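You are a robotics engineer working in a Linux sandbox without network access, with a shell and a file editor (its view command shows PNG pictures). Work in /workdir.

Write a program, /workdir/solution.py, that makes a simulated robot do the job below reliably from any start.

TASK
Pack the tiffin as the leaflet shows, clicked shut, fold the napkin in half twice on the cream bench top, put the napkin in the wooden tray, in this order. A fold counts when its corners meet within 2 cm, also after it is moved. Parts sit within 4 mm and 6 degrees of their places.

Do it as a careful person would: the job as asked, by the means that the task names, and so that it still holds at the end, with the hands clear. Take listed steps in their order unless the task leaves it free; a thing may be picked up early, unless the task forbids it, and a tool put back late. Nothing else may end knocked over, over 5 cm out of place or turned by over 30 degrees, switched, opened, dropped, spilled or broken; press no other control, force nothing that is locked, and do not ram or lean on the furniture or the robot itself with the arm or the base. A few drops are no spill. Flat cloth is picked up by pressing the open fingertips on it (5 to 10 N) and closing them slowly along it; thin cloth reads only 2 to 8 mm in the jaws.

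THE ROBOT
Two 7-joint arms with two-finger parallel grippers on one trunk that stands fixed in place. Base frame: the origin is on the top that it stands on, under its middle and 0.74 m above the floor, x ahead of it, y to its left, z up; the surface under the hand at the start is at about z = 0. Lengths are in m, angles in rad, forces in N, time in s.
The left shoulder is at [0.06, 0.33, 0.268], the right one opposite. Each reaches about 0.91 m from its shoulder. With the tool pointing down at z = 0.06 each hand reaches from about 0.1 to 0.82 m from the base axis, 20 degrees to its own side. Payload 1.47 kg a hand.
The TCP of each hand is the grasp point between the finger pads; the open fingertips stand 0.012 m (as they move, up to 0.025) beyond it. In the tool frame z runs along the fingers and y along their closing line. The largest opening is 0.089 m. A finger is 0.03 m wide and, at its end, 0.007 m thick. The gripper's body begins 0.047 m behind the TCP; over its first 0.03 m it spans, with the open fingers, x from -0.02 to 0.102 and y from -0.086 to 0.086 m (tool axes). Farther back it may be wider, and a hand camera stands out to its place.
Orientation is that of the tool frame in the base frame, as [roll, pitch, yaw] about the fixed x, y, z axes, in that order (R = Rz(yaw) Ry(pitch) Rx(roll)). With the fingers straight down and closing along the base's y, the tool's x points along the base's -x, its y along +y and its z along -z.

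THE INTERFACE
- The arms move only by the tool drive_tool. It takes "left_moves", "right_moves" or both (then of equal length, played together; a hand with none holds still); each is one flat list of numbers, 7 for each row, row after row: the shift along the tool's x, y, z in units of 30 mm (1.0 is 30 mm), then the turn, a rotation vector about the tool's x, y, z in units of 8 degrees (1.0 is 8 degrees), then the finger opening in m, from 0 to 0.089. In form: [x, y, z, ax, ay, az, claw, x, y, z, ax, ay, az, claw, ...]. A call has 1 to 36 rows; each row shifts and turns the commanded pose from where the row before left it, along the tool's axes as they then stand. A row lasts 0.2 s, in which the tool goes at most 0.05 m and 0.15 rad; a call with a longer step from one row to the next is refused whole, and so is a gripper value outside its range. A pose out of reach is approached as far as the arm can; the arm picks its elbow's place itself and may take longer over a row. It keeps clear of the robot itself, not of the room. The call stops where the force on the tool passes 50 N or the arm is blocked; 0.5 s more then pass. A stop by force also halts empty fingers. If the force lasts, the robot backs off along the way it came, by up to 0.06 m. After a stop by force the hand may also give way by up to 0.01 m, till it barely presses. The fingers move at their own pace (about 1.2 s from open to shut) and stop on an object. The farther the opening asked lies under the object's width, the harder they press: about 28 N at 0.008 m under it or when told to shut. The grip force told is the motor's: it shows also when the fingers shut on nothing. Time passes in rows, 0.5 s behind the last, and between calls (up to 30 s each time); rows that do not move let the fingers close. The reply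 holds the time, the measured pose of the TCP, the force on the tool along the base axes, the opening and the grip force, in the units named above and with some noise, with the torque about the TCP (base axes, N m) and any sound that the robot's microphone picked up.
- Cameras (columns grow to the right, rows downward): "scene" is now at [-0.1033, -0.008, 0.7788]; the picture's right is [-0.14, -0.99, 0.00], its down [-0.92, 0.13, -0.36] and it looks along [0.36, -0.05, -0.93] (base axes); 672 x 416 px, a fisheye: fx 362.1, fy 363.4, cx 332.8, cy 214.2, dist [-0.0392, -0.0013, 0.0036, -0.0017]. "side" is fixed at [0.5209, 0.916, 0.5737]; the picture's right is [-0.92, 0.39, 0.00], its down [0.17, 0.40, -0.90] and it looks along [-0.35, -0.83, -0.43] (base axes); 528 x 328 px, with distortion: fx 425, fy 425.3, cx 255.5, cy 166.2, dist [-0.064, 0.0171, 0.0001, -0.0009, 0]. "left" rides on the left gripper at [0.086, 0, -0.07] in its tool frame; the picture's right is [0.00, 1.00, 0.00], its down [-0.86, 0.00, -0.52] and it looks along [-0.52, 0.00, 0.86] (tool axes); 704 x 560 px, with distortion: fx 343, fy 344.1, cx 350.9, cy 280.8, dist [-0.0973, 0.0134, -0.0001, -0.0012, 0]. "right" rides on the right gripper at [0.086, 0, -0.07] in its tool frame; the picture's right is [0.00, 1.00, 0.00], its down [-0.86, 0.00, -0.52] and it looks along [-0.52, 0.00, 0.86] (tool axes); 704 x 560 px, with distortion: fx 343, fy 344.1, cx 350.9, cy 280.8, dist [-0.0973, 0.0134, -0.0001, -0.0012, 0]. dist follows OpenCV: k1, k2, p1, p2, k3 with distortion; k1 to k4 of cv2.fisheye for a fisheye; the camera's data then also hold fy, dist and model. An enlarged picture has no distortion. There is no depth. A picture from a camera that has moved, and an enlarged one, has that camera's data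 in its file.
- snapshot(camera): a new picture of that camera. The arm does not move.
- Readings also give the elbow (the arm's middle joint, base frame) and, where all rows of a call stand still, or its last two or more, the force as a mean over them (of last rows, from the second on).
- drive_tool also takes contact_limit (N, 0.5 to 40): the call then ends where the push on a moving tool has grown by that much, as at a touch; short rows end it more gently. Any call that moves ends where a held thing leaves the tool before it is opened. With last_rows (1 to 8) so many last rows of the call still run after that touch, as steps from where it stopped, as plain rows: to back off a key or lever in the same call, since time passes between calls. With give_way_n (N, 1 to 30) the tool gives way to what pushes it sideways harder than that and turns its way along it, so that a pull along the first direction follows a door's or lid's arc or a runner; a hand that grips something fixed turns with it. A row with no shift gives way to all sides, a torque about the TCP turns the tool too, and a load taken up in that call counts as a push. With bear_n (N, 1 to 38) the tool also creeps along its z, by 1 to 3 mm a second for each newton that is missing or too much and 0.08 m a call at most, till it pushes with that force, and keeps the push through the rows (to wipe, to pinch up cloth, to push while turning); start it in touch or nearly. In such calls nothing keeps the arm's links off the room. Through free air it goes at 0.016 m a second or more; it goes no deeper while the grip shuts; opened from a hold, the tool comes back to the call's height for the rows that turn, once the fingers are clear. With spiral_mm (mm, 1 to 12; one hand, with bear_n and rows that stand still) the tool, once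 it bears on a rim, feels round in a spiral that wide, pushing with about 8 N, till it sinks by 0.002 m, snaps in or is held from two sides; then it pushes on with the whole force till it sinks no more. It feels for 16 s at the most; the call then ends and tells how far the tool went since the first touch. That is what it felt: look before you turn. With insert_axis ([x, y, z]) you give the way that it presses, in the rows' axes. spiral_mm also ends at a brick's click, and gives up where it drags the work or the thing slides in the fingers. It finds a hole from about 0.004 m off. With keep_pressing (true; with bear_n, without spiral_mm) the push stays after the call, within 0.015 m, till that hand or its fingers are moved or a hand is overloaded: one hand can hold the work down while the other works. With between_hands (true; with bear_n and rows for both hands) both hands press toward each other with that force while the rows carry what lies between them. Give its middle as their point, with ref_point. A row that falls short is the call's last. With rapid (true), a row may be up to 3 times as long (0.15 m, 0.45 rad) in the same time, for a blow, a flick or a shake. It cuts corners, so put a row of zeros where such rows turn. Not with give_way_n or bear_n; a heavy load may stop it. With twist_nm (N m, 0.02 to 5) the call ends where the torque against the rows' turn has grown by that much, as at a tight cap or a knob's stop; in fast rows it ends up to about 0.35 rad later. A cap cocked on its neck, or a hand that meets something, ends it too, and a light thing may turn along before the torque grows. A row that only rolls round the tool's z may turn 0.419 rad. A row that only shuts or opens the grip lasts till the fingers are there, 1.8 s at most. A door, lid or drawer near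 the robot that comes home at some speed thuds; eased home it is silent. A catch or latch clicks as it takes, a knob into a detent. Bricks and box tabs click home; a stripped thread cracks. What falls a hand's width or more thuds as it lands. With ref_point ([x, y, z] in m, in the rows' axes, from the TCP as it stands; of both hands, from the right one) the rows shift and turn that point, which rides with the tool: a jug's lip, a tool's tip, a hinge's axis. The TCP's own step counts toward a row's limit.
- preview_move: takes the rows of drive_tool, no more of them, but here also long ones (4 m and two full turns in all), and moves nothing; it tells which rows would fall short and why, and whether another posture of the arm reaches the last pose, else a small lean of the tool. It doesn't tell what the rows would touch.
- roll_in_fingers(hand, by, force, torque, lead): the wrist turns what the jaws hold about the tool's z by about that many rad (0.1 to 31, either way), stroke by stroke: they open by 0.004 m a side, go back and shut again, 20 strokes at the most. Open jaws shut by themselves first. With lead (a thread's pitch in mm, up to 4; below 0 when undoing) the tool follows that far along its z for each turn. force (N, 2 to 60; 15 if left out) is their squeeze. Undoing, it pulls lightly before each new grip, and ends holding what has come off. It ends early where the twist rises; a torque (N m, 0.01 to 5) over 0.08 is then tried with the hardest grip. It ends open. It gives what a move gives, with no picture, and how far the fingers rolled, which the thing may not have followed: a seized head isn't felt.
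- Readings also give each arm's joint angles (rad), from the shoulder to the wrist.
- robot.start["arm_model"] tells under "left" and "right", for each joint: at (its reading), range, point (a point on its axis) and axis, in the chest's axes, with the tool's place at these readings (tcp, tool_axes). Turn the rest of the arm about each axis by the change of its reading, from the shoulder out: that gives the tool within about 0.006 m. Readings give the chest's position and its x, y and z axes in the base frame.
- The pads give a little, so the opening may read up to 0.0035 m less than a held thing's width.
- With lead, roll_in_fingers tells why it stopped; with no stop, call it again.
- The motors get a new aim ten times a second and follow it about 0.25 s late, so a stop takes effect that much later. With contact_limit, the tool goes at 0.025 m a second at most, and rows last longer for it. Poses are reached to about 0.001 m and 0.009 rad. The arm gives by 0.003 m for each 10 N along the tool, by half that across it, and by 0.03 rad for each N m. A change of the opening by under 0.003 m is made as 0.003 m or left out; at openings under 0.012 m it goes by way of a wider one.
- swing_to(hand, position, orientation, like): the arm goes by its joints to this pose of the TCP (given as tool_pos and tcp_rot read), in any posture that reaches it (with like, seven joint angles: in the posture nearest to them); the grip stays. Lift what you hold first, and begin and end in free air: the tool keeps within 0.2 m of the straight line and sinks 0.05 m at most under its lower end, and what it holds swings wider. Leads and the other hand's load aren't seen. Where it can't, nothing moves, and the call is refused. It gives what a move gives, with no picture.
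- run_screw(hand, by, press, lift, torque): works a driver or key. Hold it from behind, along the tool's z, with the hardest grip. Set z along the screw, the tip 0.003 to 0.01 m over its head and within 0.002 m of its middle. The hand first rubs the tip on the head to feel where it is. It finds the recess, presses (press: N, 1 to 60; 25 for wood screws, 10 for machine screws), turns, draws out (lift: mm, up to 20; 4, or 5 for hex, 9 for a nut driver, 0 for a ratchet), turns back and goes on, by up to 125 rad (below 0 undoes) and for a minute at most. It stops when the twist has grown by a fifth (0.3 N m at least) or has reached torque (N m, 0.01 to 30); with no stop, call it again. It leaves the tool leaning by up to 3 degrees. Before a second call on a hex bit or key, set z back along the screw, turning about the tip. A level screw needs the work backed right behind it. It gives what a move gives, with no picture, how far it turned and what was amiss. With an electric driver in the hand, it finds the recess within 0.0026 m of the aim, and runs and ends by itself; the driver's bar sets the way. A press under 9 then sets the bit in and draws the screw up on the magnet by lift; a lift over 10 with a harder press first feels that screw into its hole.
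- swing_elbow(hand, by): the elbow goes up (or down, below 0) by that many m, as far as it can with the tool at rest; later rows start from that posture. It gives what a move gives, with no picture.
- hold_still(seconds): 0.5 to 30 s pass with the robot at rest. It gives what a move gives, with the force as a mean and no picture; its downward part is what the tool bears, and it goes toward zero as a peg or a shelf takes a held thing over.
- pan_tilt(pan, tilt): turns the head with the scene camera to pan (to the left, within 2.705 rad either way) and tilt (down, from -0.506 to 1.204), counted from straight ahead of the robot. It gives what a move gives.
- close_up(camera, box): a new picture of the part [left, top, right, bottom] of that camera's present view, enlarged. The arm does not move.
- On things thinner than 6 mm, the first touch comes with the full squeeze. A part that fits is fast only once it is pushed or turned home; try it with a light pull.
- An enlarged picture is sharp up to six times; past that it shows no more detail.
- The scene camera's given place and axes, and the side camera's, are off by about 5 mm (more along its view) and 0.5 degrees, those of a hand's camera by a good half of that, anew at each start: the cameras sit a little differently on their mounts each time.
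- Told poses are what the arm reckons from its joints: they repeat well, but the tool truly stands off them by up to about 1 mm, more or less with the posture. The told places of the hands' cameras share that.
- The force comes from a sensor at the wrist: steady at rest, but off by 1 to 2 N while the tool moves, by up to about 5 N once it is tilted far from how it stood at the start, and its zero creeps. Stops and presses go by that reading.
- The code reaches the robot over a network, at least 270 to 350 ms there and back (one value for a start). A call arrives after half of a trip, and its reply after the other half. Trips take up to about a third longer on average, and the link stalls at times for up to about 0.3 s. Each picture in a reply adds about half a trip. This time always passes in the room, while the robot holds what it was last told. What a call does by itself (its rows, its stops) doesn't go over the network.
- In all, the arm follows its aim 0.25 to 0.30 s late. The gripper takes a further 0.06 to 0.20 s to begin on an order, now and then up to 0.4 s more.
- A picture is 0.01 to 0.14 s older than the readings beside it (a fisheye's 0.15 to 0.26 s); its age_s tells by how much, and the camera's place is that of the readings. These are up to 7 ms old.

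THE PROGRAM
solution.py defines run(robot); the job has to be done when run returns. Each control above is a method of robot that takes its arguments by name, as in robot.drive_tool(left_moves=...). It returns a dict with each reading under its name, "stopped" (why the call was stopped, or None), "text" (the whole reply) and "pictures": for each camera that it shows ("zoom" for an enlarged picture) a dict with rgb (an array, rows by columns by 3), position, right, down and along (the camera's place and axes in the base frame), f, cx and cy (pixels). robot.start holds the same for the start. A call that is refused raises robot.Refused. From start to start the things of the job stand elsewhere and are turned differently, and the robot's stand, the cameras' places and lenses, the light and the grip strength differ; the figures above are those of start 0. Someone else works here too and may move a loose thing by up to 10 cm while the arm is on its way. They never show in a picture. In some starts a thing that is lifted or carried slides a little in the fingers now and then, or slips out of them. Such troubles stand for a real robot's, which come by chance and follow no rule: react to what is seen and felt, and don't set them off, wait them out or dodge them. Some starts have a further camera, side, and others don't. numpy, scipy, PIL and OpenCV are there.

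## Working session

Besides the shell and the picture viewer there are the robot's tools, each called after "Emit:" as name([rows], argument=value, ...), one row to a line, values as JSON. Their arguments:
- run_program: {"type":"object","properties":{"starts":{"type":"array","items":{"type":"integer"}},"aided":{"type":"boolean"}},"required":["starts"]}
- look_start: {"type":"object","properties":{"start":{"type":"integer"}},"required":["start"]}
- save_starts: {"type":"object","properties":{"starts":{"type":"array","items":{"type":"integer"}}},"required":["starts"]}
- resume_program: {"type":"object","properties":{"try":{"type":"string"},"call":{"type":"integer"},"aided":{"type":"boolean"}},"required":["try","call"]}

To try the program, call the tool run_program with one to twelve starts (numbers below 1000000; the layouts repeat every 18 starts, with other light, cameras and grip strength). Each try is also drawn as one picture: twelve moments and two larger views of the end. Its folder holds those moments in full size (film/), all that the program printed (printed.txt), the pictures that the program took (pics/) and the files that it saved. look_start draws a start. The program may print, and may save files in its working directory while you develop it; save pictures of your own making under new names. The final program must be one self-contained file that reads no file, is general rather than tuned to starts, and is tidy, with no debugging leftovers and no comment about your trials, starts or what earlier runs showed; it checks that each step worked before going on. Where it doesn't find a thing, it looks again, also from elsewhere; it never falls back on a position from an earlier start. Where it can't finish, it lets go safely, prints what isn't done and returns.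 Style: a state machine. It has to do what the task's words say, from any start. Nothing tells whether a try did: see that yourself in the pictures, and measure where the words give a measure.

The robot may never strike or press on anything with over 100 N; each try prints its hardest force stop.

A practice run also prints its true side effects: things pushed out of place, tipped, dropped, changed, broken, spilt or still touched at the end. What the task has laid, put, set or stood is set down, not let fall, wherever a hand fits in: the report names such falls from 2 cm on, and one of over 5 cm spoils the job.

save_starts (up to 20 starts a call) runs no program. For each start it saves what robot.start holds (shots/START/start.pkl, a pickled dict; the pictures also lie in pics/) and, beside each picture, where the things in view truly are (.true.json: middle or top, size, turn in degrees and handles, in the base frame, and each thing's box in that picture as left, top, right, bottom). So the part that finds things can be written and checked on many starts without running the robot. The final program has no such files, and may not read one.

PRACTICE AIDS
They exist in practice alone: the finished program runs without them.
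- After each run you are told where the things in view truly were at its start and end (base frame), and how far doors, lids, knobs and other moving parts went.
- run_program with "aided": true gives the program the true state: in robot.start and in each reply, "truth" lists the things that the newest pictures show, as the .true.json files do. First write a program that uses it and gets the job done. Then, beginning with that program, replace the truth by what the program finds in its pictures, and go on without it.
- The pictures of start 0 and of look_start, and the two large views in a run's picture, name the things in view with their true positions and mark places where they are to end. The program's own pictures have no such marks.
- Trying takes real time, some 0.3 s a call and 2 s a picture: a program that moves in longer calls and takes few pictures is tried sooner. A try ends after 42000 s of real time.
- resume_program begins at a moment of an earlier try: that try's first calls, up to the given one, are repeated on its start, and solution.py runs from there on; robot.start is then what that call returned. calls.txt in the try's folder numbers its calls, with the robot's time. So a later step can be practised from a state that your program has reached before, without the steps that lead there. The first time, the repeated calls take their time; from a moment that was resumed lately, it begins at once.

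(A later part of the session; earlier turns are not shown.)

Emit:
run_program(starts=[4,6,8], aided=true)

```text
start 4: the program ran to its end; ended at 461 s after 219 calls; force stops 0; side effects: none; picture: runs/079_start4/film.png
truly, at the start (base frame, m): tiffin carrier middle [0.328, 0.012, 0.077], turned 55.0 degrees; yellow tin middle [0.467, 0.335, 0.029], turned -90.0 degrees; green tin middle [0.467, 0.215, 0.029], turned -90.0 degrees; red tin middle [0.35, 0.335, 0.029], turned -90.0 degrees; pickle pot middle [0.26, 0.372, 0.022], turned -90.0 degrees; steel cover middle [0.35, 0.215, 0.022], turned -90.0 degrees; tiffin spoon middle [0.209, 0.37, 0.066], turned -90.0 degrees; salt pot middle [0.26, 0.308, 0.027], turned -90.0 degrees; pickle lid middle [0.26, 0.245, 0.016], turned 90.0 degrees; carrying handle middle [0.113, 0.197, 0.007], turned -28.0 degrees; salt lid middle [0.26, 0.177, 0.016], turned 90.0 degrees; napkin middle [0.356, -0.179, 0.015], its own corners [[0.338, -0.231, 0.001], [0.256, -0.178, 0.03], [0.315, -0.034, 0.006], [0.496, -0.2, 0.0]], 40% lying open; cream bench top top [0.332, -0.075, 0.0], turned 90.0 degrees; napkin tray top [0.312, -0.454, 0.005], turned -92.0 degrees; leaflet middle [0.592, -0.15, 0.133], turned -95.0 degrees; yellow chopping board middle [0.352, 0.275, 0.023], turned -90.0 degrees
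truly, at the end (base frame, m): tiffin carrier middle [0.328, 0.012, 0.077], turned 55.0 degrees; yellow tin middle [0.305, 0.017, 0.025], turned -96.0 degrees; green tin middle [0.304, 0.016, 0.061], turned -95.0 degrees; red tin middle [0.302, 0.017, 0.097], turned -90.0 degrees; pickle pot middle [0.298, 0.018, 0.094], turned -88.0 degrees; steel cover middle [0.35, 0.215, 0.022], turned -90.0 degrees; tiffin spoon middle [0.209, 0.37, 0.066], turned -90.0 degrees; salt pot middle [0.369, -0.029, 0.022], turned -99.0 degrees; pickle lid middle [0.298, 0.018, 0.103], turned 91.0 degrees; carrying handle middle [0.113, 0.197, 0.007], turned -28.0 degrees; salt lid middle [0.369, -0.029, 0.037], turned 99.0 degrees; napkin middle [0.355, -0.177, 0.014], its own corners [[0.338, -0.231, 0.001], [0.256, -0.179, 0.029], [0.32, -0.027, 0.006], [0.496, -0.2, 0.0]], 40% lying open; cream bench top top [0.332, -0.075, 0.0], turned 90.0 degrees; napkin tray top [0.312, -0.454, 0.005], turned -92.0 degrees; leaflet middle [0.592, -0.15, 0.133], turned -95.0 degrees
SETBACK green tin the green tin does not sit in its place
SETBACK pickle lid a move fell short (stopped in row 3 (right hand): it sank and bears again, or is held from two sides; the commanded pose is now the measured one)
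SETBACK pickle lid the hands find no way to move the pickle lid
SETBACK pickle lid the hands find no way to move the pickle lid

start 6: the program ran to its end; ended at 8 s after 4 calls; force stops 0; side effects: none; picture: runs/079_start6/film.png
truly, at the start (base frame, m): tiffin carrier middle [0.325, -0.078, 0.077], turned 115.0 degrees; yellow tin middle [0.459, 0.233, 0.029], turned -90.0 degrees; green tin middle [0.458, 0.113, 0.029], turned -90.0 degrees; red tin middle [0.342, 0.266, 0.029], turned 176.0 degrees; pickle pot middle [0.252, 0.271, 0.022], turned -90.0 degrees; steel cover middle [0.341, 0.114, 0.022], turned -90.0 degrees; tiffin spoon middle [0.201, 0.27, 0.066], turned -90.0 degrees; salt pot middle [0.224, 0.213, 0.027], turned 171.0 degrees; pickle lid middle [0.252, 0.144, 0.016], turned 90.0 degrees; carrying handle middle [0.146, 0.168, 0.007], turned 102.0 degrees; salt lid middle [0.251, 0.076, 0.016], turned 90.0 degrees; napkin middle [0.355, -0.281, 0.014], its own corners [[0.338, -0.331, 0.001], [0.257, -0.277, 0.03], [0.315, -0.147, 0.022], [0.478, -0.305, 0.001]], 39% lying open; cream bench top top [0.332, -0.175, 0.0], turned 90.0 degrees; napkin tray top [0.26, -0.611, 0.005], turned -93.0 degrees; yellow chopping board middle [0.344, 0.174, 0.023], turned -90.0 degrees; leaflet middle [0.577, -0.263, 0.133], turned -92.0 degrees
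truly, at the end (base frame, m): tiffin carrier middle [0.325, -0.078, 0.077], turned 115.0 degrees; yellow tin middle [0.459, 0.233, 0.029], turned -90.0 degrees; green tin middle [0.458, 0.113, 0.029], turned -90.0 degrees; red tin middle [0.342, 0.266, 0.029], turned 176.0 degrees; pickle pot middle [0.252, 0.271, 0.022], turned -90.0 degrees; steel cover middle [0.341, 0.114, 0.022], turned -90.0 degrees; tiffin spoon middle [0.201, 0.27, 0.066], turned -90.0 degrees; salt pot middle [0.224, 0.213, 0.027], turned 171.0 degrees; pickle lid middle [0.252, 0.144, 0.016], turned 90.0 degrees; carrying handle middle [0.146, 0.168, 0.007], turned 102.0 degrees; salt lid middle [0.251, 0.076, 0.016], turned 90.0 degrees; napkin middle [0.355, -0.281, 0.014], its own corners [[0.338, -0.331, 0.001], [0.257, -0.277, 0.03], [0.315, -0.147, 0.022], [0.478, -0.305, 0.001]], 39% lying open; cream bench top top [0.332, -0.175, 0.0], turned 90.0 degrees; napkin tray top [0.26, -0.611, 0.005], turned -93.0 degrees; leaflet middle [0.577, -0.263, 0.133], turned -92.0 degrees
SETBACK survey there is no clear way for the arm
SETBACK survey there is no clear way for the arm
SETBACK survey there is no clear way for the arm

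start 8: the program ran to its end; ended at 102 s after 40 calls; force stops 0; side effects: none; picture: runs/079_start8/film.png
truly, at the start (base frame, m): tiffin carrier middle [0.311, 0.247, 0.077], turned 177.0 degrees; yellow tin middle [0.456, 0.579, 0.029], turned -6.0 degrees; green tin middle [0.466, 0.393, 0.029], turned -22.0 degrees; red tin middle [0.337, 0.558, 0.029], turned -2.0 degrees; pickle pot middle [0.25, 0.57, 0.022], turned -88.0 degrees; steel cover middle [0.346, 0.416, 0.022], turned -88.0 degrees; tiffin spoon middle [0.199, 0.566, 0.066], turned -88.0 degrees; salt pot middle [0.253, 0.506, 0.027], turned -88.0 degrees; pickle lid middle [0.255, 0.443, 0.016], turned 92.0 degrees; carrying handle middle [0.112, 0.441, 0.007], turned -34.0 degrees; salt lid middle [0.257, 0.375, 0.016], turned 92.0 degrees; napkin middle [0.355, 0.021, 0.014], its own corners [[0.338, -0.031, 0.001], [0.256, 0.022, 0.03], [0.315, 0.167, 0.001], [0.493, 0.004, 0.0]], 40% lying open; cream bench top top [0.332, 0.125, 0.0], turned 90.0 degrees; napkin tray top [0.315, -0.224, 0.005], turned -90.0 degrees; leaflet middle [0.579, 0.043, 0.133], turned -85.0 degrees; red tape gun middle [0.241, 0.939, 0.029], turned 10.0 degrees
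truly, at the end (base frame, m): tiffin carrier middle [0.311, 0.247, 0.077], turned 177.0 degrees; yellow tin middle [0.456, 0.579, 0.029], turned -6.0 degrees; green tin middle [0.466, 0.393, 0.029], turned -22.0 degrees; red tin middle [0.337, 0.558, 0.029], turned -2.0 degrees; pickle pot middle [0.25, 0.57, 0.022], turned -88.0 degrees; steel cover middle [0.346, 0.416, 0.022], turned -88.0 degrees; tiffin spoon middle [0.199, 0.566, 0.066], turned -88.0 degrees; salt pot middle [0.253, 0.506, 0.027], turned -88.0 degrees; pickle lid middle [0.255, 0.443, 0.016], turned 92.0 degrees; carrying handle middle [0.112, 0.441, 0.007], turned -34.0 degrees; salt lid middle [0.257, 0.375, 0.016], turned 92.0 degrees; napkin middle [0.355, 0.021, 0.014], its own corners [[0.338, -0.031, 0.001], [0.256, 0.022, 0.03], [0.315, 0.167, 0.001], [0.493, 0.004, 0.0]], 40% lying open; cream bench top top [0.332, 0.125, 0.0], turned 90.0 degrees; napkin tray top [0.315, -0.224, 0.005], turned -90.0 degrees
SETBACK calibrate the pictures of the carrier do not agree
SETBACK calibrate there is no clear way for the arm
SETBACK calibrate there is no clear way for the arm
```

```bash
cd /workdir; cut -c1-170 runs/079_start4/log.txt
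```

```text
13 survey [0.4, 0.91, 0.51]
13 carrier 0.32
13 DONE survey call 8
28 carrier 0.46
32 carrier 0.5
48 mount [3, 1, -4, 1, -6, 3] [0.75, 0.78, 0.78]
64 mount [1, 0, -1, -7, -6, -6] [0.55, 0.71]
64 DONE calibrate call 23
76 find spoon [2, 0, 0] (0.66, 1.0)
76 find handle [-1, 3, -1] (0.71, 1.0)
76 find cover [-1, -1, 0] (0.84, 1.0)
76 find pickle lid [0, 0, -1] (0.83, 1.0)
76 find salt lid [-1, 0, -1] (0.93, 1.0)
76 find pickle pot [1, 0, -1] (0.73, 1.0)
76 find salt pot [0, 0, 0] (0.86, 0.88)
76 find red tin [0, -1, 0] (0.88, 0.95)
76 find green tin [0, -2, 0] (0.79, 1.0)
76 find yellow tin [1, -2, 0] (0.83, 1.0)
76 DONE search call 30
76 plan left 60 [-0.1 -0.2 -0.   2.5  0.   0.8  1. ]
89 confirm yellow tin [0, -2, 0] (0.71, 1.0)
91 confirm yellow tin [0, -2, 0] (0.74, 1.0)
98 grip 0.0064 [-0.3  0.3  0.1] [0.7 0.2 0.1]
106 check ([-1, -1], 0.1) 0.74
106 held [-1.3 -1.9 -1.7] [ 0.5 -0.8 -0. ] 0.85
119 touch -1.0 [ 0.   0.  -0.7]
122 pressed [-0.2  0.2 -1.9] [-1.1  1.   8.3] 
127 check ([-1, -1], 0.1) 0.52
127 seat yellow tin [0, -2, -1] (0.62, 0.95) [0, 2, -1] true [3, 0, 20] 0
127 DONE yellow tin call 53
127 plan left 30 [ 0.2 -0.1 -0.   2.4  0.   0.8  0.7]
137 confirm green tin [-1, -1, 0] (0.67, 1.0)
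139 confirm green tin [-1, -2, 0] (0.67, 1.0)
146 grip 0.006 [0.4 0.1 0.6] [0.8 0.7 0.3]
154 check ([0, -1], -0.0) 0.55
154 held [-0.6 -1.5 -1.1] [0.5 0.5 0. ] 0.78
166 touch -0.6 [ 0.6  0.1 -1.6]
168 pressed [ 0.1  0.4 -0.9] [-1.8  0.7  6.6] 
173 check ([0, -1], 0.1) 0.61
173 seat green tin None (0.67, 0.5) None true [2, 1, 20] 0
173 SETBACK green tin the green tin does not sit in its place 
180 carrier 0.48
184 carrier 0.61
184 check ([-1, 0], 0.2) 0.64
184 seat green tin [0, -1, -1] (0.56, 1.0) [0, 2, -1] true [2, 1, 20] 0
184 DONE green tin call 85
184 plan left 15 [ 0.1 -0.5 -0.   2.7 -0.   0.8  0.4]
196 confirm red tin [-1, -1, 0] (0.78, 1.0)
198 confirm red tin [-1, -1, 0] (0.7, 1.0)
204 grip 0.006 [ 0.2 -0.   0.1] [1.  0.4 0.2]
213 check ([0, -1], -0.1) 0.61
213 held [-1.3 -1.5 -1.2] [ 0.6 -0.3  0. ] 0.8
223 touch -1.3 [0.3 0.4 0.9]
226 pressed [-0.3 -1.7 -1.4] [0.  1.1 5.9] 
231 check ([0, -1], 0.1) 0.65
231 seat red tin [-1, 0, -2] (0.81, 1.0) [0, -1, -2] true [-1, -2, 20] 0
231 DONE red tin call 108
231 plan left -15 [ 0.1 -0.6  0.   2.9 -0.   1.1 -0.1]
240 confirm salt pot [0, -1, 0] (0.83, 1.0)
242 confirm salt pot [1, -1, 0] (0.79, 1.0)
249 grip 0.0357 [-0.1 -0.4  0.5] [0.5 0.2 0.5]
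260 check ([0, -1], 0.0) 0.64
260 held [-1.1 -0.6 -0.3] [-0.1 -1.3 -0. ] 0.94
272 touch 1.6 [0.5 2.2 0.4]
275 pressed [-0.9 -0.7 -0.4] [-1.2  5.   8.9] 
280 check ([0, -1], 0.1) 0.58
280 seat salt pot [0, -1, 0] (0.66, 1.0) [0, -1, 0] true [1, -1, 18] 0
280 DONE salt pot call 132
280 plan left 45 [-0.3 -0.6 -0.   2.9  0.1  1.   0.4]
287 confirm pickle pot [0, -1, -1] (0.84, 1.0)
289 confirm pickle pot [0, -1, -1] (0.74, 1.0)
297 grip 0.0336 [0.  0.2 0.7] [0.3 0.6 0.8]
306 check ([0, -1], 0.0) 0.55
306 held [ 0.5 -0.7 -0.3] [ 0.9 -0.7 -0. ] 0.57
317 touch 0.1 [0.5 0.5 0.9]
320 pressed [-0.4 -1.8 -0.1] [0.  1.6 7.2] 
324 check ([0, -1], -0.1) 0.6
324 seat pickle pot [0, -1, -1] (0.78, 1.0) [0, -2, -1] true [-1, -1, 13] 0
324 DONE pickle pot call 155
324 plan left -45 [ 0.7 -0.6 -0.   2.9 -0.   0.8 -0.1]
335 confirm salt lid [1, -2, -1] (0.67, 1.0)
337 confirm salt lid [0, -2, -1] (0.64, 1.0)
344 grip 0.0412 [ 0.2 -0.3  0.5] [0.4 0.2 0.6]
353 check ([0, -1], -0.1) 0.64
353 held [-0.8 -1.  -0.6] [-0.9 -1.6  0. ] 0.52
365 touch 0.1 [0.4 0.5 3.7]
368 pressed [ 1.9 -1.9 -3.2] [-5.1  7.9 29.3] heard: snap
374 check ([0, -3], 0.4) 0.52
374 seat salt lid [1, -2, 0] (0.6, 1.0) [0, 0, 0] true [1, -1, 6] 0
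374 DONE salt lid call 179
374 plan right -75 [ 0.8  0.7  0.6  1.6 -0.4  1.   2.8]
387 confirm pickle lid [2, -2, -1] (0.65, 1.0)
389 confirm pickle lid [2, -2, -1] (0.54, 1.0)
397 grip 0.0407 [-0.2 -0.2  0.6] [-0.1 -0.2  0.3]
404 check ([2, -3], 1.2) 0.48
404 held [ 1.6 -1.2 -0.4] [-1.1 -0.7  0. ] 0.5
413 touch 8.2 [ 0.  -0.1 -0.1]
423 SETBACK pickle lid a move fell short (stopped in row 3 (right hand): it sank and bears again, or is held from two sides; the commanded pose is now the measured one) h
439 carrier 0.48
443 carrier 0.51
443 check ([0, 1], -4.4) 0.53
443 seat pickle lid [0, 0, 0] (0.59, 1.0) [-5, 2, 0] true [-1, 6, 6] 0
443 SETBACK pickle lid the hands find no way to move the pickle lid 
454 SETBACK pickle lid the hands find no way to move the pickle lid 
```

```bash
cd /workdir && wc -l src/*.py dev/*.py && cat src/10_base.py src/30_move.py
```

```text
   133 src/10_base.py
   275 src/20_see.py
    60 src/25_shapes.py
   420 src/30_move.py
    55 src/35_eyes.py
    70 src/40_find.py
   175 src/42_things.py
   125 src/45_gingham.py
   160 src/50_scout.py
   209 src/55_pack.py
   248 src/60_napkin.py
    32 dev/base0.py
   133 dev/base1.py
    12 dev/big.py
    35 dev/e_c.py
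     6 dev/e_carry.py
    60 dev/e_d.py
    12 dev/e_dbg.py
    17 dev/e_fold.py
    22 dev/e_gap.py
    43 dev/e_h.py
    18 dev/e_keep.py
    23 dev/e_lay.py
    30 dev/e_m2.py
    59 dev/e_m3.py
    57 dev/e_m4.py
    33 dev/e_mid.py
    22 dev/e_pack.py
    16 dev/e_prev.py
    14 dev/e_prev2.py
    60 dev/e_rel.py
    24 dev/e_shear.py
    23 dev/e_sq.py
    29 dev/e_survey.py
    22 dev/e_tuck.py
    34 dev/fake.py
    64 dev/fit0.py
     4 dev/fk_strip.py
    16 dev/kin.py
  1930 dev/lib.py
    31 dev/m1.py
    19 dev/m2.py
    19 dev/m3.py
    56 dev/m4.py
    16 dev/mont.py
    19 dev/off.py
   272 dev/old_60.py
     5 dev/p0.py
    12 dev/p1.py
    11 dev/p2.py
    15 dev/p3.py
    20 dev/p4.py
    27 dev/room.py
    17 dev/sv.py
    19 dev/t1.py
     9 dev/t10.py
     9 dev/t11.py
    11 dev/t12.py
    12 dev/t13.py
     5 dev/t14.py
    25 dev/t15.py
    25 dev/t16.py
    20 dev/t17.py
    23 dev/t18.py
     5 dev/t19.py
    29 dev/t2.py
    34 dev/t20.py
    29 dev/t21.py
    15 dev/t22.py
    29 dev/t23.py
    11 dev/t3.py
    14 dev/t4.py
    19 dev/t5.py
    14 dev/t6.py
    13 dev/t7.py
    22 dev/t8.py
    11 dev/t9.py
    24 dev/tools.py
    54 dev/x_common.py
    26 dev/x_pack.py
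    20 dev/x_resume.py
  5846 total
"""Packs the tiffin, folds the napkin twice and puts it in the tray.

Every thing is found in the robot's own pictures by fitting a model of its
outline. Arm moves are planned against a model of the robot and of what was
seen. The job is a state machine; each state checks its result before the
next one starts. Lengths are in m, angles in rad, poses are 4 x 4 matrices.
"""
from dataclasses import dataclass
from functools import partial
from itertools import islice, product

import cv2
import numpy as np
from scipy.spatial.transform import Rotation

DEG = np.pi / 180
X, Y, Z = np.eye(3)


class Setback(Exception):
    """A step did not work out and may be tried again."""


class Slipped(Setback):
    """The held thing is no longer in the fingers."""


# ---------------------------------------------------------------- geometry
# These functions take single values or whole arrays of them.

def norm(vectors):
    return np.sqrt(np.einsum('...i,...i', vectors, vectors))


def unit(vectors):
    return vectors / (norm(vectors)[..., None] + 1e-12)


def vector(x, y, z=0.0):
    return np.stack(np.broadcast_arrays(x, y, z), -1).astype(float)


def towards(yaw):
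    return vector(np.cos(yaw), np.sin(yaw))


def heading(direction):
    return np.arctan2(direction[..., 1], direction[..., 0])


def wrap(angle):
    return (angle + np.pi) % (2 * np.pi) - np.pi


def shift(offset):
    offset = np.asarray(offset, float)
    frame = np.tile(np.eye(4), offset.shape[:-1] + (1, 1))
    frame[..., :offset.shape[-1], 3] = offset
    return frame


def turn(axis, angle):
    cross = np.zeros(np.shape(axis)[:-1] + (4, 4))
    cross[..., [2, 0, 1], [1, 2, 0]], cross[..., [1, 2, 0], [2, 0, 1]] = axis, -axis
    angle = np.asarray(angle)[..., None, None]
    return np.eye(4) + np.sin(angle) * cross + (1 - np.cos(angle)) * (cross @ cross)


def spin(rotation_vector):
    return turn(unit(rotation_vector), norm(rotation_vector))


def spin_of(frame):
    return Rotation.from_matrix(frame[..., :3, :3].reshape(-1, 3, 3)).as_rotvec().reshape(frame.shape[:-2] + (3,))


def pose(position, axes):
    frame = shift(position)
    frame[:3, :3] = axes
    return frame


def upright(position, yaw):
    return shift(position) @ turn(Z, yaw)


def place_of(frame):
    return frame[..., :3, 3].copy()


def yaw_of(frame):
    return heading(frame[..., :3, 0])


def turn_of(frame):
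    return shift(-place_of(frame)) @ frame


def inverse(frame):
    return turn_of(frame).swapaxes(-1, -2) @ shift(-place_of(frame))


def apply(frame, points):
    points = np.asarray(points, float) @ frame[..., :3, :3].swapaxes(-1, -2)
    return points + (place_of(frame)[..., None, :] if points.ndim == frame.ndim else place_of(frame))


def raised(frame, height):
    return shift(vector(0, 0, height)) @ frame


def apart(first, second):
    return norm(place_of(first) - place_of(second))


def blend(first, last, share):
    step = inverse(first) @ last
    return first @ shift(share * place_of(step)) @ spin(share * spin_of(step))


def pointing(yaw, pitch=0.0):
    """Fingers down, camera on the yaw side; with pitch the fingers lean to that side."""
    return turn(Z, yaw) @ turn(X, np.pi) @ turn(Y, pitch)


def finger_length(width):
    """How far the fingertips stand beyond the TCP at this opening."""
    return 0.0255 - 2.6 * (width - 0.018) ** 2


def by_tips(frame, width):
    """The tool pose that has the middle of its fingertips in this frame."""
    return frame @ shift(vector(0, 0, -finger_length(width)))

# ------------------------------------------------------------------ moving

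OPEN = 0.089
CAMERA = np.array([0.086, 0.0, -0.07])
CAMERA_PITCH = 31 * DEG
POSTURES = (0, 0), (1, 0), (-1, 0), (0, 1), (0, -1)
REST = {name: shift((0.42, y, 0.56)) @ pointing(0, 30 * DEG) for name, y in (('left', 0.44), ('right', -0.335))}

# Bodies are filled with balls: rows of x, y, z and radius.
NOBODY = np.array([[0, 0, 9.0, 0]])
MAST = np.array([[0, 0, 0.03, 0.055], [0, 0, 0.08, 0.04], [0.055, 0, 0.085, 0.03]]
                + [[-0.22 * (z - 0.08), 0, z, 0.025] for z in np.arange(0.12, 0.7, 0.04)])
PALM = np.array([[0, y, -0.071, 0.024] for y in (-0.03, 0, 0.03)]
                + [[0, y, -0.1, 0.03] for y in (-0.023, 0.023)]
                + [[0, y, -0.132, 0.036] for y in (-0.015, 0.015)]
                + [[0.088, 0, -0.073, 0.021], [0.058, 0, -0.1, 0.013], [-0.045, 0, -0.1, 0.018],
                   [-0.045, 0, -0.125, 0.018], [0, 0, -0.17, 0.043], [0, 0, -0.21, 0.046], [0, 0, -0.255, 0.05]])
KNUCKLES = np.array([[0, y, -0.06, 0.016] for y in (-0.072, 0.072)])


def hand_balls(width):
    tip, half = finger_length(width), width / 2
    finger = [[x, half + 0.0035, tip - 0.0035, 0.0035] for x in (-0.006, 0.006)]
    finger += [[x, half + 0.005, tip - back, 0.005] for x in (-0.01, 0, 0.01) for back in (0.014, 0.024)]
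    finger += [[x, half + 0.007, tip - 0.038, 0.008] for x in (-0.008, 0.008)]
    finger += [[0, half + 0.012, tip - 0.058, 0.015], [0, 0.8 * half + 0.03, tip - 0.07, 0.014],
               [0, 0.6 * half + 0.046, tip - 0.082, 0.014]]
    return np.vstack([finger, np.array(finger) * [1, -1, 1, 1], PALM])


def balls_at(centres, radii):
    return np.concatenate([centres, np.broadcast_to(radii, centres.shape[:-1])[..., None]], -1)


def moved_balls(frame, balls):
    return balls_at(apply(frame, balls[:, :3]), balls[:, 3])


def joined(*bodies):
    return np.concatenate(bodies, -2)


def ball_gap(first, second):
    a, b = first[..., :3], second[..., :3]
    squares = norm(a)[..., None] ** 2 + norm(b)[..., None, :] ** 2 - 2 * a @ b.swapaxes(-1, -2)
    return (np.sqrt(abs(squares)) - first[..., 3:] - second[..., None, :, 3]).min((-1, -2))


def in_pieces(ways, step, angle):
    """Ways, which are lists of poses, cut alike into short, straight pieces."""
    ways = [np.broadcast_arrays(*way) for way in ways]
    fine = [[way[0]] for way in ways]
    for goals in list(zip(*ways))[1:]:
        starts = [way[-1] for way in fine]
        count = max(max(apart(a, b).max() / step, norm(spin_of(inverse(a) @ b)).max() / angle)
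                    for a, b in zip(starts, goals))
        for way, start, goal in zip(fine, starts, goals):
            way += [blend(start, goal, share) for share in np.linspace(0, 1, int(count) + 2)[1:]]
    return fine


def choices(*values):
    """Every combination of the values, as one flat array for each of them."""
    return [some.ravel() for some in np.meshgrid(*values, indexing='ij')]


def best_of(gaps, merits, complaint):
    """The number of the choice with the most merit among those that have clearance."""
    if not (gaps > 0).any():
        raise Setback(complaint)
    return np.where(gaps > 0, merits, -np.inf).argmax()


def outside(aside, above):
    """The distance from a body's side and top taken together, below 0 inside it."""
    return np.hypot(np.maximum(aside, 0), np.maximum(above, 0)) + np.minimum(np.maximum(aside, above), 0)


def local(frame, points):
    return np.moveaxis(apply(inverse(frame), points), -1, 0)


def as_moves(rows):
    """Each arm's rows of (pose, opening) in the robot's own form."""
    moves = {}
    for arm, some in rows.items():
        goals = np.array([arm.aim] + [goal for goal, _ in some])
        steps = inverse(goals[:-1]) @ goals[1:]
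        moves[arm.name + '_moves'] = np.c_[place_of(steps) / 0.03, spin_of(steps) / (8 * DEG),
                                           [opening for _, opening in some]]
    return moves


def tube(top, outer, inner=-1, height=9):
    """An upright tube by the middle of its top, its radii and its height."""
    return *top, outer, inner, top[2] - height


class Room:
    """What the arms must keep clear of: the bench, upright tubes, the tray, the leaflet and the walls."""

    def __init__(self):
        self.tubes = {'stands': [tube((0, 0, 0.012), 0.056), tube((0.06, 0.33, 0.012), 0.065),
                                 tube((0.06, -0.33, 0.012), 0.065)]}
        self.leaflet = self.tray = self.board = None
        self.front, self.right = 0.62, -0.44

    def gaps(self, points, ignore=()):
        gaps = [self.front - points[..., 0], points[..., 1] - self.right]
        for x, y, top, outer, inner, foot in sum((self.tubes[name] for name in self.tubes if name not in ignore), []):
            away, z = np.hypot(points[..., 0] - x, points[..., 1] - y), points[..., 2]
            gaps.append(outside(np.maximum(away - outer, inner - away), np.maximum(z - top, foot - z)))
        if self.tray is not None and 'tray' not in ignore:
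            x, y, z = local(self.tray, points)
            beyond = outside(abs(x) - TRAY_HALF, abs(y) - TRAY_HALF)
            gaps.append(outside(np.maximum(beyond, -beyond - TRAY_WALL), z - TRAY_TOP))
        if self.leaflet is not None:
            x, y, z = local(self.leaflet, points)
            before = z * np.sin(LEAFLET_LEAN) - x * np.cos(LEAFLET_LEAN)
            gaps.append(np.max([before, abs(y) - LEAFLET_HALF, z - LEAFLET_TOP], axis=0))
        return np.min(gaps, axis=0)

    def gap(self, balls, ignore=()):
        over_bench = np.where(balls[..., 3] < 0.012, 1.0, balls[..., 2] - BOARD_TOP)
        return (np.minimum(self.gaps(balls[..., :3], ignore), over_bench) - balls[..., 3]).min(-1)

    def on_ground(self, point):
        """The point set down on the board or on the bench."""
        on_board = self.board is not None and (abs(local(self.board, point)[:2]) < BOARD_HALF).all()
        return vector(point[0], point[1], BOARD_TOP * on_board)

    def free_top(self, points, ignore=()):
        """How far points on the bench lie from everything that stands on it."""
        gaps = [self.gaps(points * [1, 1, 0], ignore)]
        for name, frame, half in (('tray', self.tray, (TRAY_HALF, TRAY_HALF)), ('board', self.board, BOARD_HALF)):
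            if frame is not None and name not in ignore:
                x, y, _ = local(frame, points)
                gaps.append(outside(abs(x) - half[0], abs(y) - half[1]))
        return np.min(gaps, axis=0)


class Arm:
    """One arm: its kinematics, its newest readings and the pose that it was last told."""

    def __init__(self, name, start):
        model, chest = start['arm_model'][name], np.array(start['chest position'])
        self.name = name
        self.at, self.limits = np.array(model['at']), np.array(model['range']) + [0.1, -0.1]
        self.pivots, self.axes = np.array(model['point']) + chest, unit(np.array(model['axis']))
        self.tool = pose(model['tcp'] + chest, Rotation.from_matrix(np.array(model['tool_axes']).T).as_matrix())
        self.shoulder, self.sense = self.pivots[0], np.sign(self.axes[0, 2])
        self.read(start)
        self.aim, self.opening = self.pose, min(self.width, OPEN)
        self.load = np.zeros((0, 4))

    def read(self, reply):
        value = {key[len(self.name) + 1:]: reply[key] for key in reply if key.startswith(self.name + '_')}
        self.pose = pose(value['tool_pos'], Rotation.from_euler('xyz', value['tcp_rot']).as_matrix())
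        self.joints, self.force = np.array(value['joint angles']), np.array(value['force'])
        self.width = value['grip_width']

    def chain(self, joints):
        """The tool pose, and a point and the direction of each joint's axis."""
        turns = turn(self.axes, joints - self.at)
        turns[..., :3, 3] = self.pivots - np.einsum('...ij,...j', turns[..., :3, :3], self.pivots)
        for i in range(1, 7):
            turns[..., i, :, :] = turns[..., i - 1, :, :] @ turns[..., i, :, :]
        pivots, axes = (np.einsum('...ij,...j', turns[..., :3, :3], some) for some in (self.pivots, self.axes))
        return turns[..., 6, :, :] @ self.tool, pivots + place_of(turns), axes

    def solve(self, goals, seeds):
        """Joint angles near the seeds for a row of goals, and which of them reach their goal."""
        joints, missed, busy = seeds.copy(), np.ones(len(seeds)), np.arange(len(seeds))
        for _ in range(30):
            tool, pivots, axes = self.chain(joints[busy])
            error = np.c_[place_of(goals[busy]) - place_of(tool), 0.3 * spin_of(goals[busy] @ inverse(tool))]
            effects = np.concatenate([np.cross(axes, place_of(tool)[:, None] - pivots), 0.3 * axes], -1)
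            weights = np.linalg.solve(effects.swapaxes(1, 2) @ effects + 1e-4 * np.eye(6), error[..., None])
            step = (effects @ weights)[..., 0]
            size, missed[busy] = abs(step).max(1), norm(error)
            joints[busy] = np.clip(joints[busy] + step / np.maximum(1, 2 * size[:, None]), *self.limits.T)
            busy = busy[size > 0.004]
            if not len(busy):
                break
        return joints, missed < 0.002

    def seeds(self, goals, swing=0, twist=0):
        """Rough joint angles for a row of goals, with the elbow swung aside or the wrist twisted over."""
        wrists = apply(goals, -0.2 * Z) - self.shoulder
        near = (norm(wrists[:, :2]) < 0.27)[:, None]
        if twist:
            seeds = np.where(near, [0, 0, 0, 2.6, 2.6 * twist, -0.5, 0], [0, 0.3, 0, 2.0, 2.8 * twist, -1.1, 0])
        else:
            seeds = np.where(near, [0, -0.5, 0.9 * swing, 2.6, 0, 1.1, 0], [0, 0, 0.6 * swing, 2.0, 0, 1.1, 0])
        seeds[:, 0] = self.sense * heading(wrists) - seeds[:, 2]
        seeds[:, 6] = np.clip(self.sense * yaw_of(inverse(self.chain(seeds)[0]) @ goals), -2.8, 2.8)
        return seeds

    def balls(self, joints, width):
        """Balls for the column, the upper arm, the forearm, the open knuckles, and the hand with its load."""
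        tool, pivots, axes = self.chain(joints)
        (shoulder, bend, elbow, wrist), axes = np.moveaxis(pivots, -2, 0)[1:5], np.moveaxis(axes, -2, 0)
        forward, inward = axes[4] * np.sign((axes[4] * (wrist - elbow)).sum(-1, keepdims=True)), self.sense * axes[1]
        column = [shoulder * [1, 1, 0] + z * Z for z in (0.03, 0.08, 0.13, 0.18, 0.23)]
        column += [shoulder + side * inward for side in (-0.04, 0, 0.05, 0.095)]
        upper = [shoulder + share * (bend - shoulder) + side * inward
                 for share, side in ((0.2, 0.095), (0.4, 0.07), (0.5, 0), (0.7, 0), (0.9, 0))]
        upper += [elbow + side * axes[3] for side in (-0.035, 0.035)]
        fore = [wrist - back * forward for back in (0.14, 0.2, 0.26)]
        fore += [wrist - back * forward + side * axes[5] for back in (0, 0.07) for side in (-0.035, 0.035)]
        return (balls_at(np.stack(column, -2), 0.051), balls_at(np.stack(upper, -2), [0.052] * 5 + [0.06] * 2),
                balls_at(np.stack(fore, -2), 0.05), moved_balls(tool, KNUCKLES),
                moved_balls(tool, np.vstack([hand_balls(width), self.load])))

    def body(self, joints=None, width=None):
        return joined(*(self.balls(self.joints, self.width) if joints is None else self.balls(joints, width)))


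class Mover:
    """Plans and makes the moves of both arms."""

    def __init__(self, robot):
        self.robot = robot
        self.arms = self.left, self.right = Arm('left', robot.start), Arm('right', robot.start)
        self.room = Room()
        self.heard, self.aloof = '', 0.02

    def call(self, control, **arguments):
        try:
            reply = getattr(self.robot, control)(**arguments)
        except self.robot.Refused as refusal:
            raise Setback(f'{control} was refused: {refusal}') from None
        for arm in self.arms:
            if arm.name + '_tool_pos' in reply:
                arm.read(reply)
        self.heard += ' '.join(line for line in reply['text'].splitlines() if line.startswith('heard'))
        return reply

    def other(self, arm):
        return self.right if arm is self.left else self.left

    def gap(self, arm, joints, width, ignore, partner):
        """The least clearance of the arm in these postures; its hand may come closer than its links."""
        column, upper, fore, knuckles, hand = arm.balls(joints, width)
        links, wide = joined(upper, fore), joined(knuckles, hand)
        return np.min([self.room.gap(hand, ignore), self.room.gap(links) - 0.01,
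                       ball_gap(wide, joined(column, upper)) - 0.02, ball_gap(wide, MAST) - 0.012,
                       ball_gap(links, MAST) - 0.015, ball_gap(fore, column) + 0.01,
                       ball_gap(joined(column, links, wide), partner) - self.aloof], axis=0)

    def trace(self, arm, way, width, ignore=(), partner=None, posture=None):
        """Follows a way whose poses are rows of choices. Gives each choice's clearance and joint angles."""
        way = np.array([goals if goals.ndim == 3 else goals[None] for goals in way])
        partner = self.other(arm).body() if partner is None else partner
        partner = np.broadcast_to(partner, way.shape[:2] + partner.shape[-2:])
        best, traces = np.full(way.shape[1], -1.0), np.zeros(way.shape[:2] + (7,))
        cramped = (norm(apply(way, -0.2 * Z)[..., :2] - arm.shoulder[:2]) < 0.25).any(0)
        for swing, twist in POSTURES[:5 if posture is None else 1]:
            gaps, joints = np.where((best < 0.015) & (cramped | (not twist)), 1.0, -1.0), np.zeros_like(traces)
            joints[-1] = arm.seeds(way[0], swing, twist) if posture is None else posture
            for i, goals in enumerate(way):
                live = gaps > np.maximum(best, 0)
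                if not live.any():
                    break
                joints[i, live], reached = arm.solve(goals[live], joints[i - 1, live])
                found = np.where(reached, self.gap(arm, joints[i, live], width, ignore, partner[i, live]), -1)
                gaps[live] = np.minimum(gaps[live], found)
            better = gaps > np.where(best > 0, best + 0.003 + 0.005 * abs(twist), 0)
            best[better], traces[:, better] = gaps[better], joints[:, better]
        return best, traces

    def plan(self, arm, way, width, ignore=(), partner=None, posture=None):
        """For each choice of way: its clearance, below 0 where there is none, and the posture to begin in."""
        gaps, traces = self.trace(arm, in_pieces([way], 0.08, 0.5)[0], width, ignore, partner, posture)
        return gaps, traces[0]

    def plan_both(self, ways, width, ignore=()):
        """The same for both arms moving side by side."""
        left_way, right_way = map(np.array, in_pieces(ways, 0.1, 0.6))
        gaps, left = self.trace(self.left, left_way, width, ignore, NOBODY)
        live, right = gaps > 0, np.zeros_like(left)
        both, right[:, live] = self.trace(self.right, right_way[:, live], width, ignore,
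                                          self.left.body(left[:, live], width))
        gaps[live] = np.minimum(gaps[live], both)
        return gaps, np.stack([left[0], right[0]], 1)

    def choose(self, ways, width, merits, ignore=()):
        """The arm that can go all these ways while the other rests, its best choice and the posture to begin in."""
        plans = [[self.plan(arm, way, width, ignore, self.resting_body(self.other(arm))) for way in ways]
                 for arm in self.arms]
        gaps = np.array([np.min([gaps for gaps, _ in some], axis=0) for some in plans])
        if not (gaps > 0).any():
            return None
        strain = np.array([sum(abs(postures[:, 4]) for _, postures in some) for some in plans])
        merits = merits + np.minimum(gaps, 0.015) - 0.003 * strain + [[0.01], [0]]
        which, best = divmod(np.where(gaps > 0, merits, -np.inf).argmax(), gaps.shape[1])
        return self.arms[which], best, plans[which][0][1][best]

    def rows(self, rows, **options):
        """Plays rows of (pose, opening) for one arm or both. Tells whether a touch ended them."""
        moves = as_moves(rows)
        stopped = None
        for first in range(0, len(next(iter(moves.values()))), 36):
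            part = {key: some[first:first + 36].ravel().tolist() for key, some in moves.items()}
            stopped = self.call('drive_tool', **part, **options)['stopped']
            for arm, some in rows.items():
                arm.aim, arm.opening = some[:first + 36][-1]
            if stopped:
                break
        missed = any(apart(arm.pose, arm.aim) > 0.01 for arm in rows)
        if stopped or missed or 'bear_n' in options:
            for arm in rows:
                arm.aim = shift(-0.0003 * arm.force) @ arm.pose
        return self.judge(stopped, missed and 'bear_n' not in options, touch='contact_limit' in options)

    @staticmethod
    def judge(stopped, missed, touch=False):
        if stopped and 'left the tool' in stopped:
            raise Slipped('it slipped out of the fingers')
        if stopped and touch and 'force on the tool changed' in stopped:
            return True
        if stopped or missed:
            raise Setback(f'a move fell short ({stopped or "out of reach"})')
        return False

    def drive(self, ways, step=0.035, **options):
        """Moves one arm or both in straight lines through their goals, side by side."""
        fine = in_pieces([[arm.aim, *way] for arm, way in ways.items()], step, 0.12)
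        return self.rows({arm: [(goal, arm.opening) for goal in way[1:]] for arm, way in zip(ways, fine)}, **options)

    def go(self, arm, *goals, **options):
        return self.drive({arm: goals}, **options)

    def lift(self, arm, height, **options):
        return self.go(arm, raised(arm.aim, height), **options)

    def feel(self, arm, goal, force=4, step=0.002):
        """Creeps to the goal. Tells whether the hand touched something on the way."""
        return self.go(arm, goal, step=step, contact_limit=force)

    def grip(self, arm, opening):
        if opening != arm.opening:
            self.rows({arm: [(arm.aim, opening)] * 2})

    def swing(self, arm, goal, joints):
        """Moves by the joints. Tells whether the robot agreed to it."""
        angles = Rotation.from_matrix(goal[:3, :3]).as_euler('xyz')
        try:
            reply = self.call('swing_to', hand=arm.name, position=goal[:3, 3].tolist(),
                              orientation=angles.tolist(), like=joints.tolist())
        except Setback:
            return False
        missed = apart(arm.pose, goal) > 0.01
        arm.aim = arm.pose if missed or reply['stopped'] else goal
        self.judge(reply['stopped'], missed)
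        return True

    def swing_stops(self, arm, first, last, margin, ignore):
        """The postures that split a swing into pieces that keep near their lines; None if it isn't clear."""
        count = int(abs(last - first).max() / 0.07) + 3
        way = np.linspace(first, last, count)
        margins = np.minimum(0.002 * np.minimum(np.arange(count), np.arange(count)[::-1]) - 0.004, margin)
        if (self.gap(arm, way, arm.opening, ignore, self.other(arm).body()) < margins)[1:-1].any():
            return None
        tools = place_of(arm.chain(way)[0])
        bulge = norm(np.cross(tools - tools[0], unit(tools[-1] - tools[0]))).max()
        sag = min(tools[0, 2], tools[-1, 2]) - tools[:, 2].min()
        return list(np.linspace(first, last, int(max(bulge / 0.12, sag / 0.03)) + 2)[1:])

    def routes(self, arm, goal, joints, ignore):
        """Clear ways to the goal, the plainest first: how far to rise, the postures to swing to, how far to sink."""
        heights, partner = np.array([0, 0.05, 0.1, 0.16, 0.24]), self.other(arm).body()
        ends = []
        for frame, posture in ((arm.pose, arm.joints), (goal, joints)):
            postures, reached = arm.solve(raised(frame, heights), np.tile(posture, (5, 1)))
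            clear = (reached & (self.gap(arm, postures, arm.opening, ignore, partner) > -0.005)) | (heights == 0)
            ends.append(list(zip(heights, postures[np.logical_and.accumulate(clear)])))
        pairs = sorted(product(*ends), key=lambda pair: pair[0][0] + pair[1][0])
        detours = np.random.default_rng(0).normal(size=(40, 7)) * np.linspace(0.15, 0.7, 40)[:, None]
        for margin, asides in ((0.02, [None]), (0.01, [None]), (0.01, detours), (0.002, [None])):
            for aside, ((rise, first), (drop, last)) in product(asides, pairs[::1 if len(asides) == 1 else 4]):
                vias = [] if aside is None else [np.clip((first + last) / 2 + aside, *arm.limits.T)]
                legs = [self.swing_stops(arm, a, b, margin, ignore) for a, b in zip([first] + vias, vias + [last])]
                if None not in legs:
                    yield rise, sum(legs, []), drop

    def travel(self, arm, goal, joints=None, ignore=()):
        """Swings to the goal through free air, by another way where one is refused."""
        if joints is None:
            (gap,), (joints,) = self.plan(arm, [goal], arm.opening, ignore)
            if gap <= 0:
                raise Setback('a pose is out of reach')
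        for tried in range(6):
            route = next(islice(self.routes(arm, goal, joints, ignore), tried * tried, None), None)
            if route is None:
                break
            rise, postures, drop = route
            if rise:
                self.lift(arm, rise)
            goals = [arm.chain(posture)[0] for posture in postures[:-1]] + [raised(goal, drop)]
            if all(self.swing(arm, *stop) for stop in zip(goals, postures)):
                if drop:
                    self.go(arm, goal)
                return
        raise Setback('there is no clear way for the arm')

    def rest(self, arm):
        if apart(arm.pose, REST[arm.name]) > 0.01:
            self.travel(arm, REST[arm.name])

    def resting_body(self, arm):
        goals = REST[arm.name][None]
        return arm.body(arm.solve(goals, arm.seeds(goals))[0][0], OPEN)


def viewing(point, yaw, distance, lean):
    """The tool pose whose camera stands on the yaw side of the point and looks at it, leaning so far."""
    eye = upright(point, yaw) @ shift(vector(distance * np.sin(lean), 0, distance * np.cos(lean)))
    return eye @ pointing(0, CAMERA_PITCH - lean - 13 * DEG) @ shift(-CAMERA)
```

```bash
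cd /workdir && cut -c1-260 runs/079_start8/log.txt | head -60; echo ------; cut -c1-260 runs/079_start6/log.txt | head
```

```text
12 survey [0.25, 0.78, 0.52]
12 carrier 0.42
12 DONE survey call 8
27 carrier 0.66
31 carrier 0.76
46 mount [-2, 0, -2, 3, 5, 16] [0.41, 0.3, 0.79]
46 SETBACK calibrate the pictures of the carrier do not agree 
54 carrier 0.67
57 carrier 0.77
69 mount [0, -3, -1, 0, 2, 8] [0.8, 0.7, 0.62]
74 SETBACK calibrate there is no clear way for the arm 
77 carrier 0.61
81 carrier 0.78
96 mount [0, -4, -2, -2, 2, 6] [0.8, 0.67, 0.76]
101 SETBACK calibrate there is no clear way for the arm 
------
5 SETBACK survey there is no clear way for the arm 
6 SETBACK survey there is no clear way for the arm 
8 SETBACK survey there is no clear way for the arm 
```

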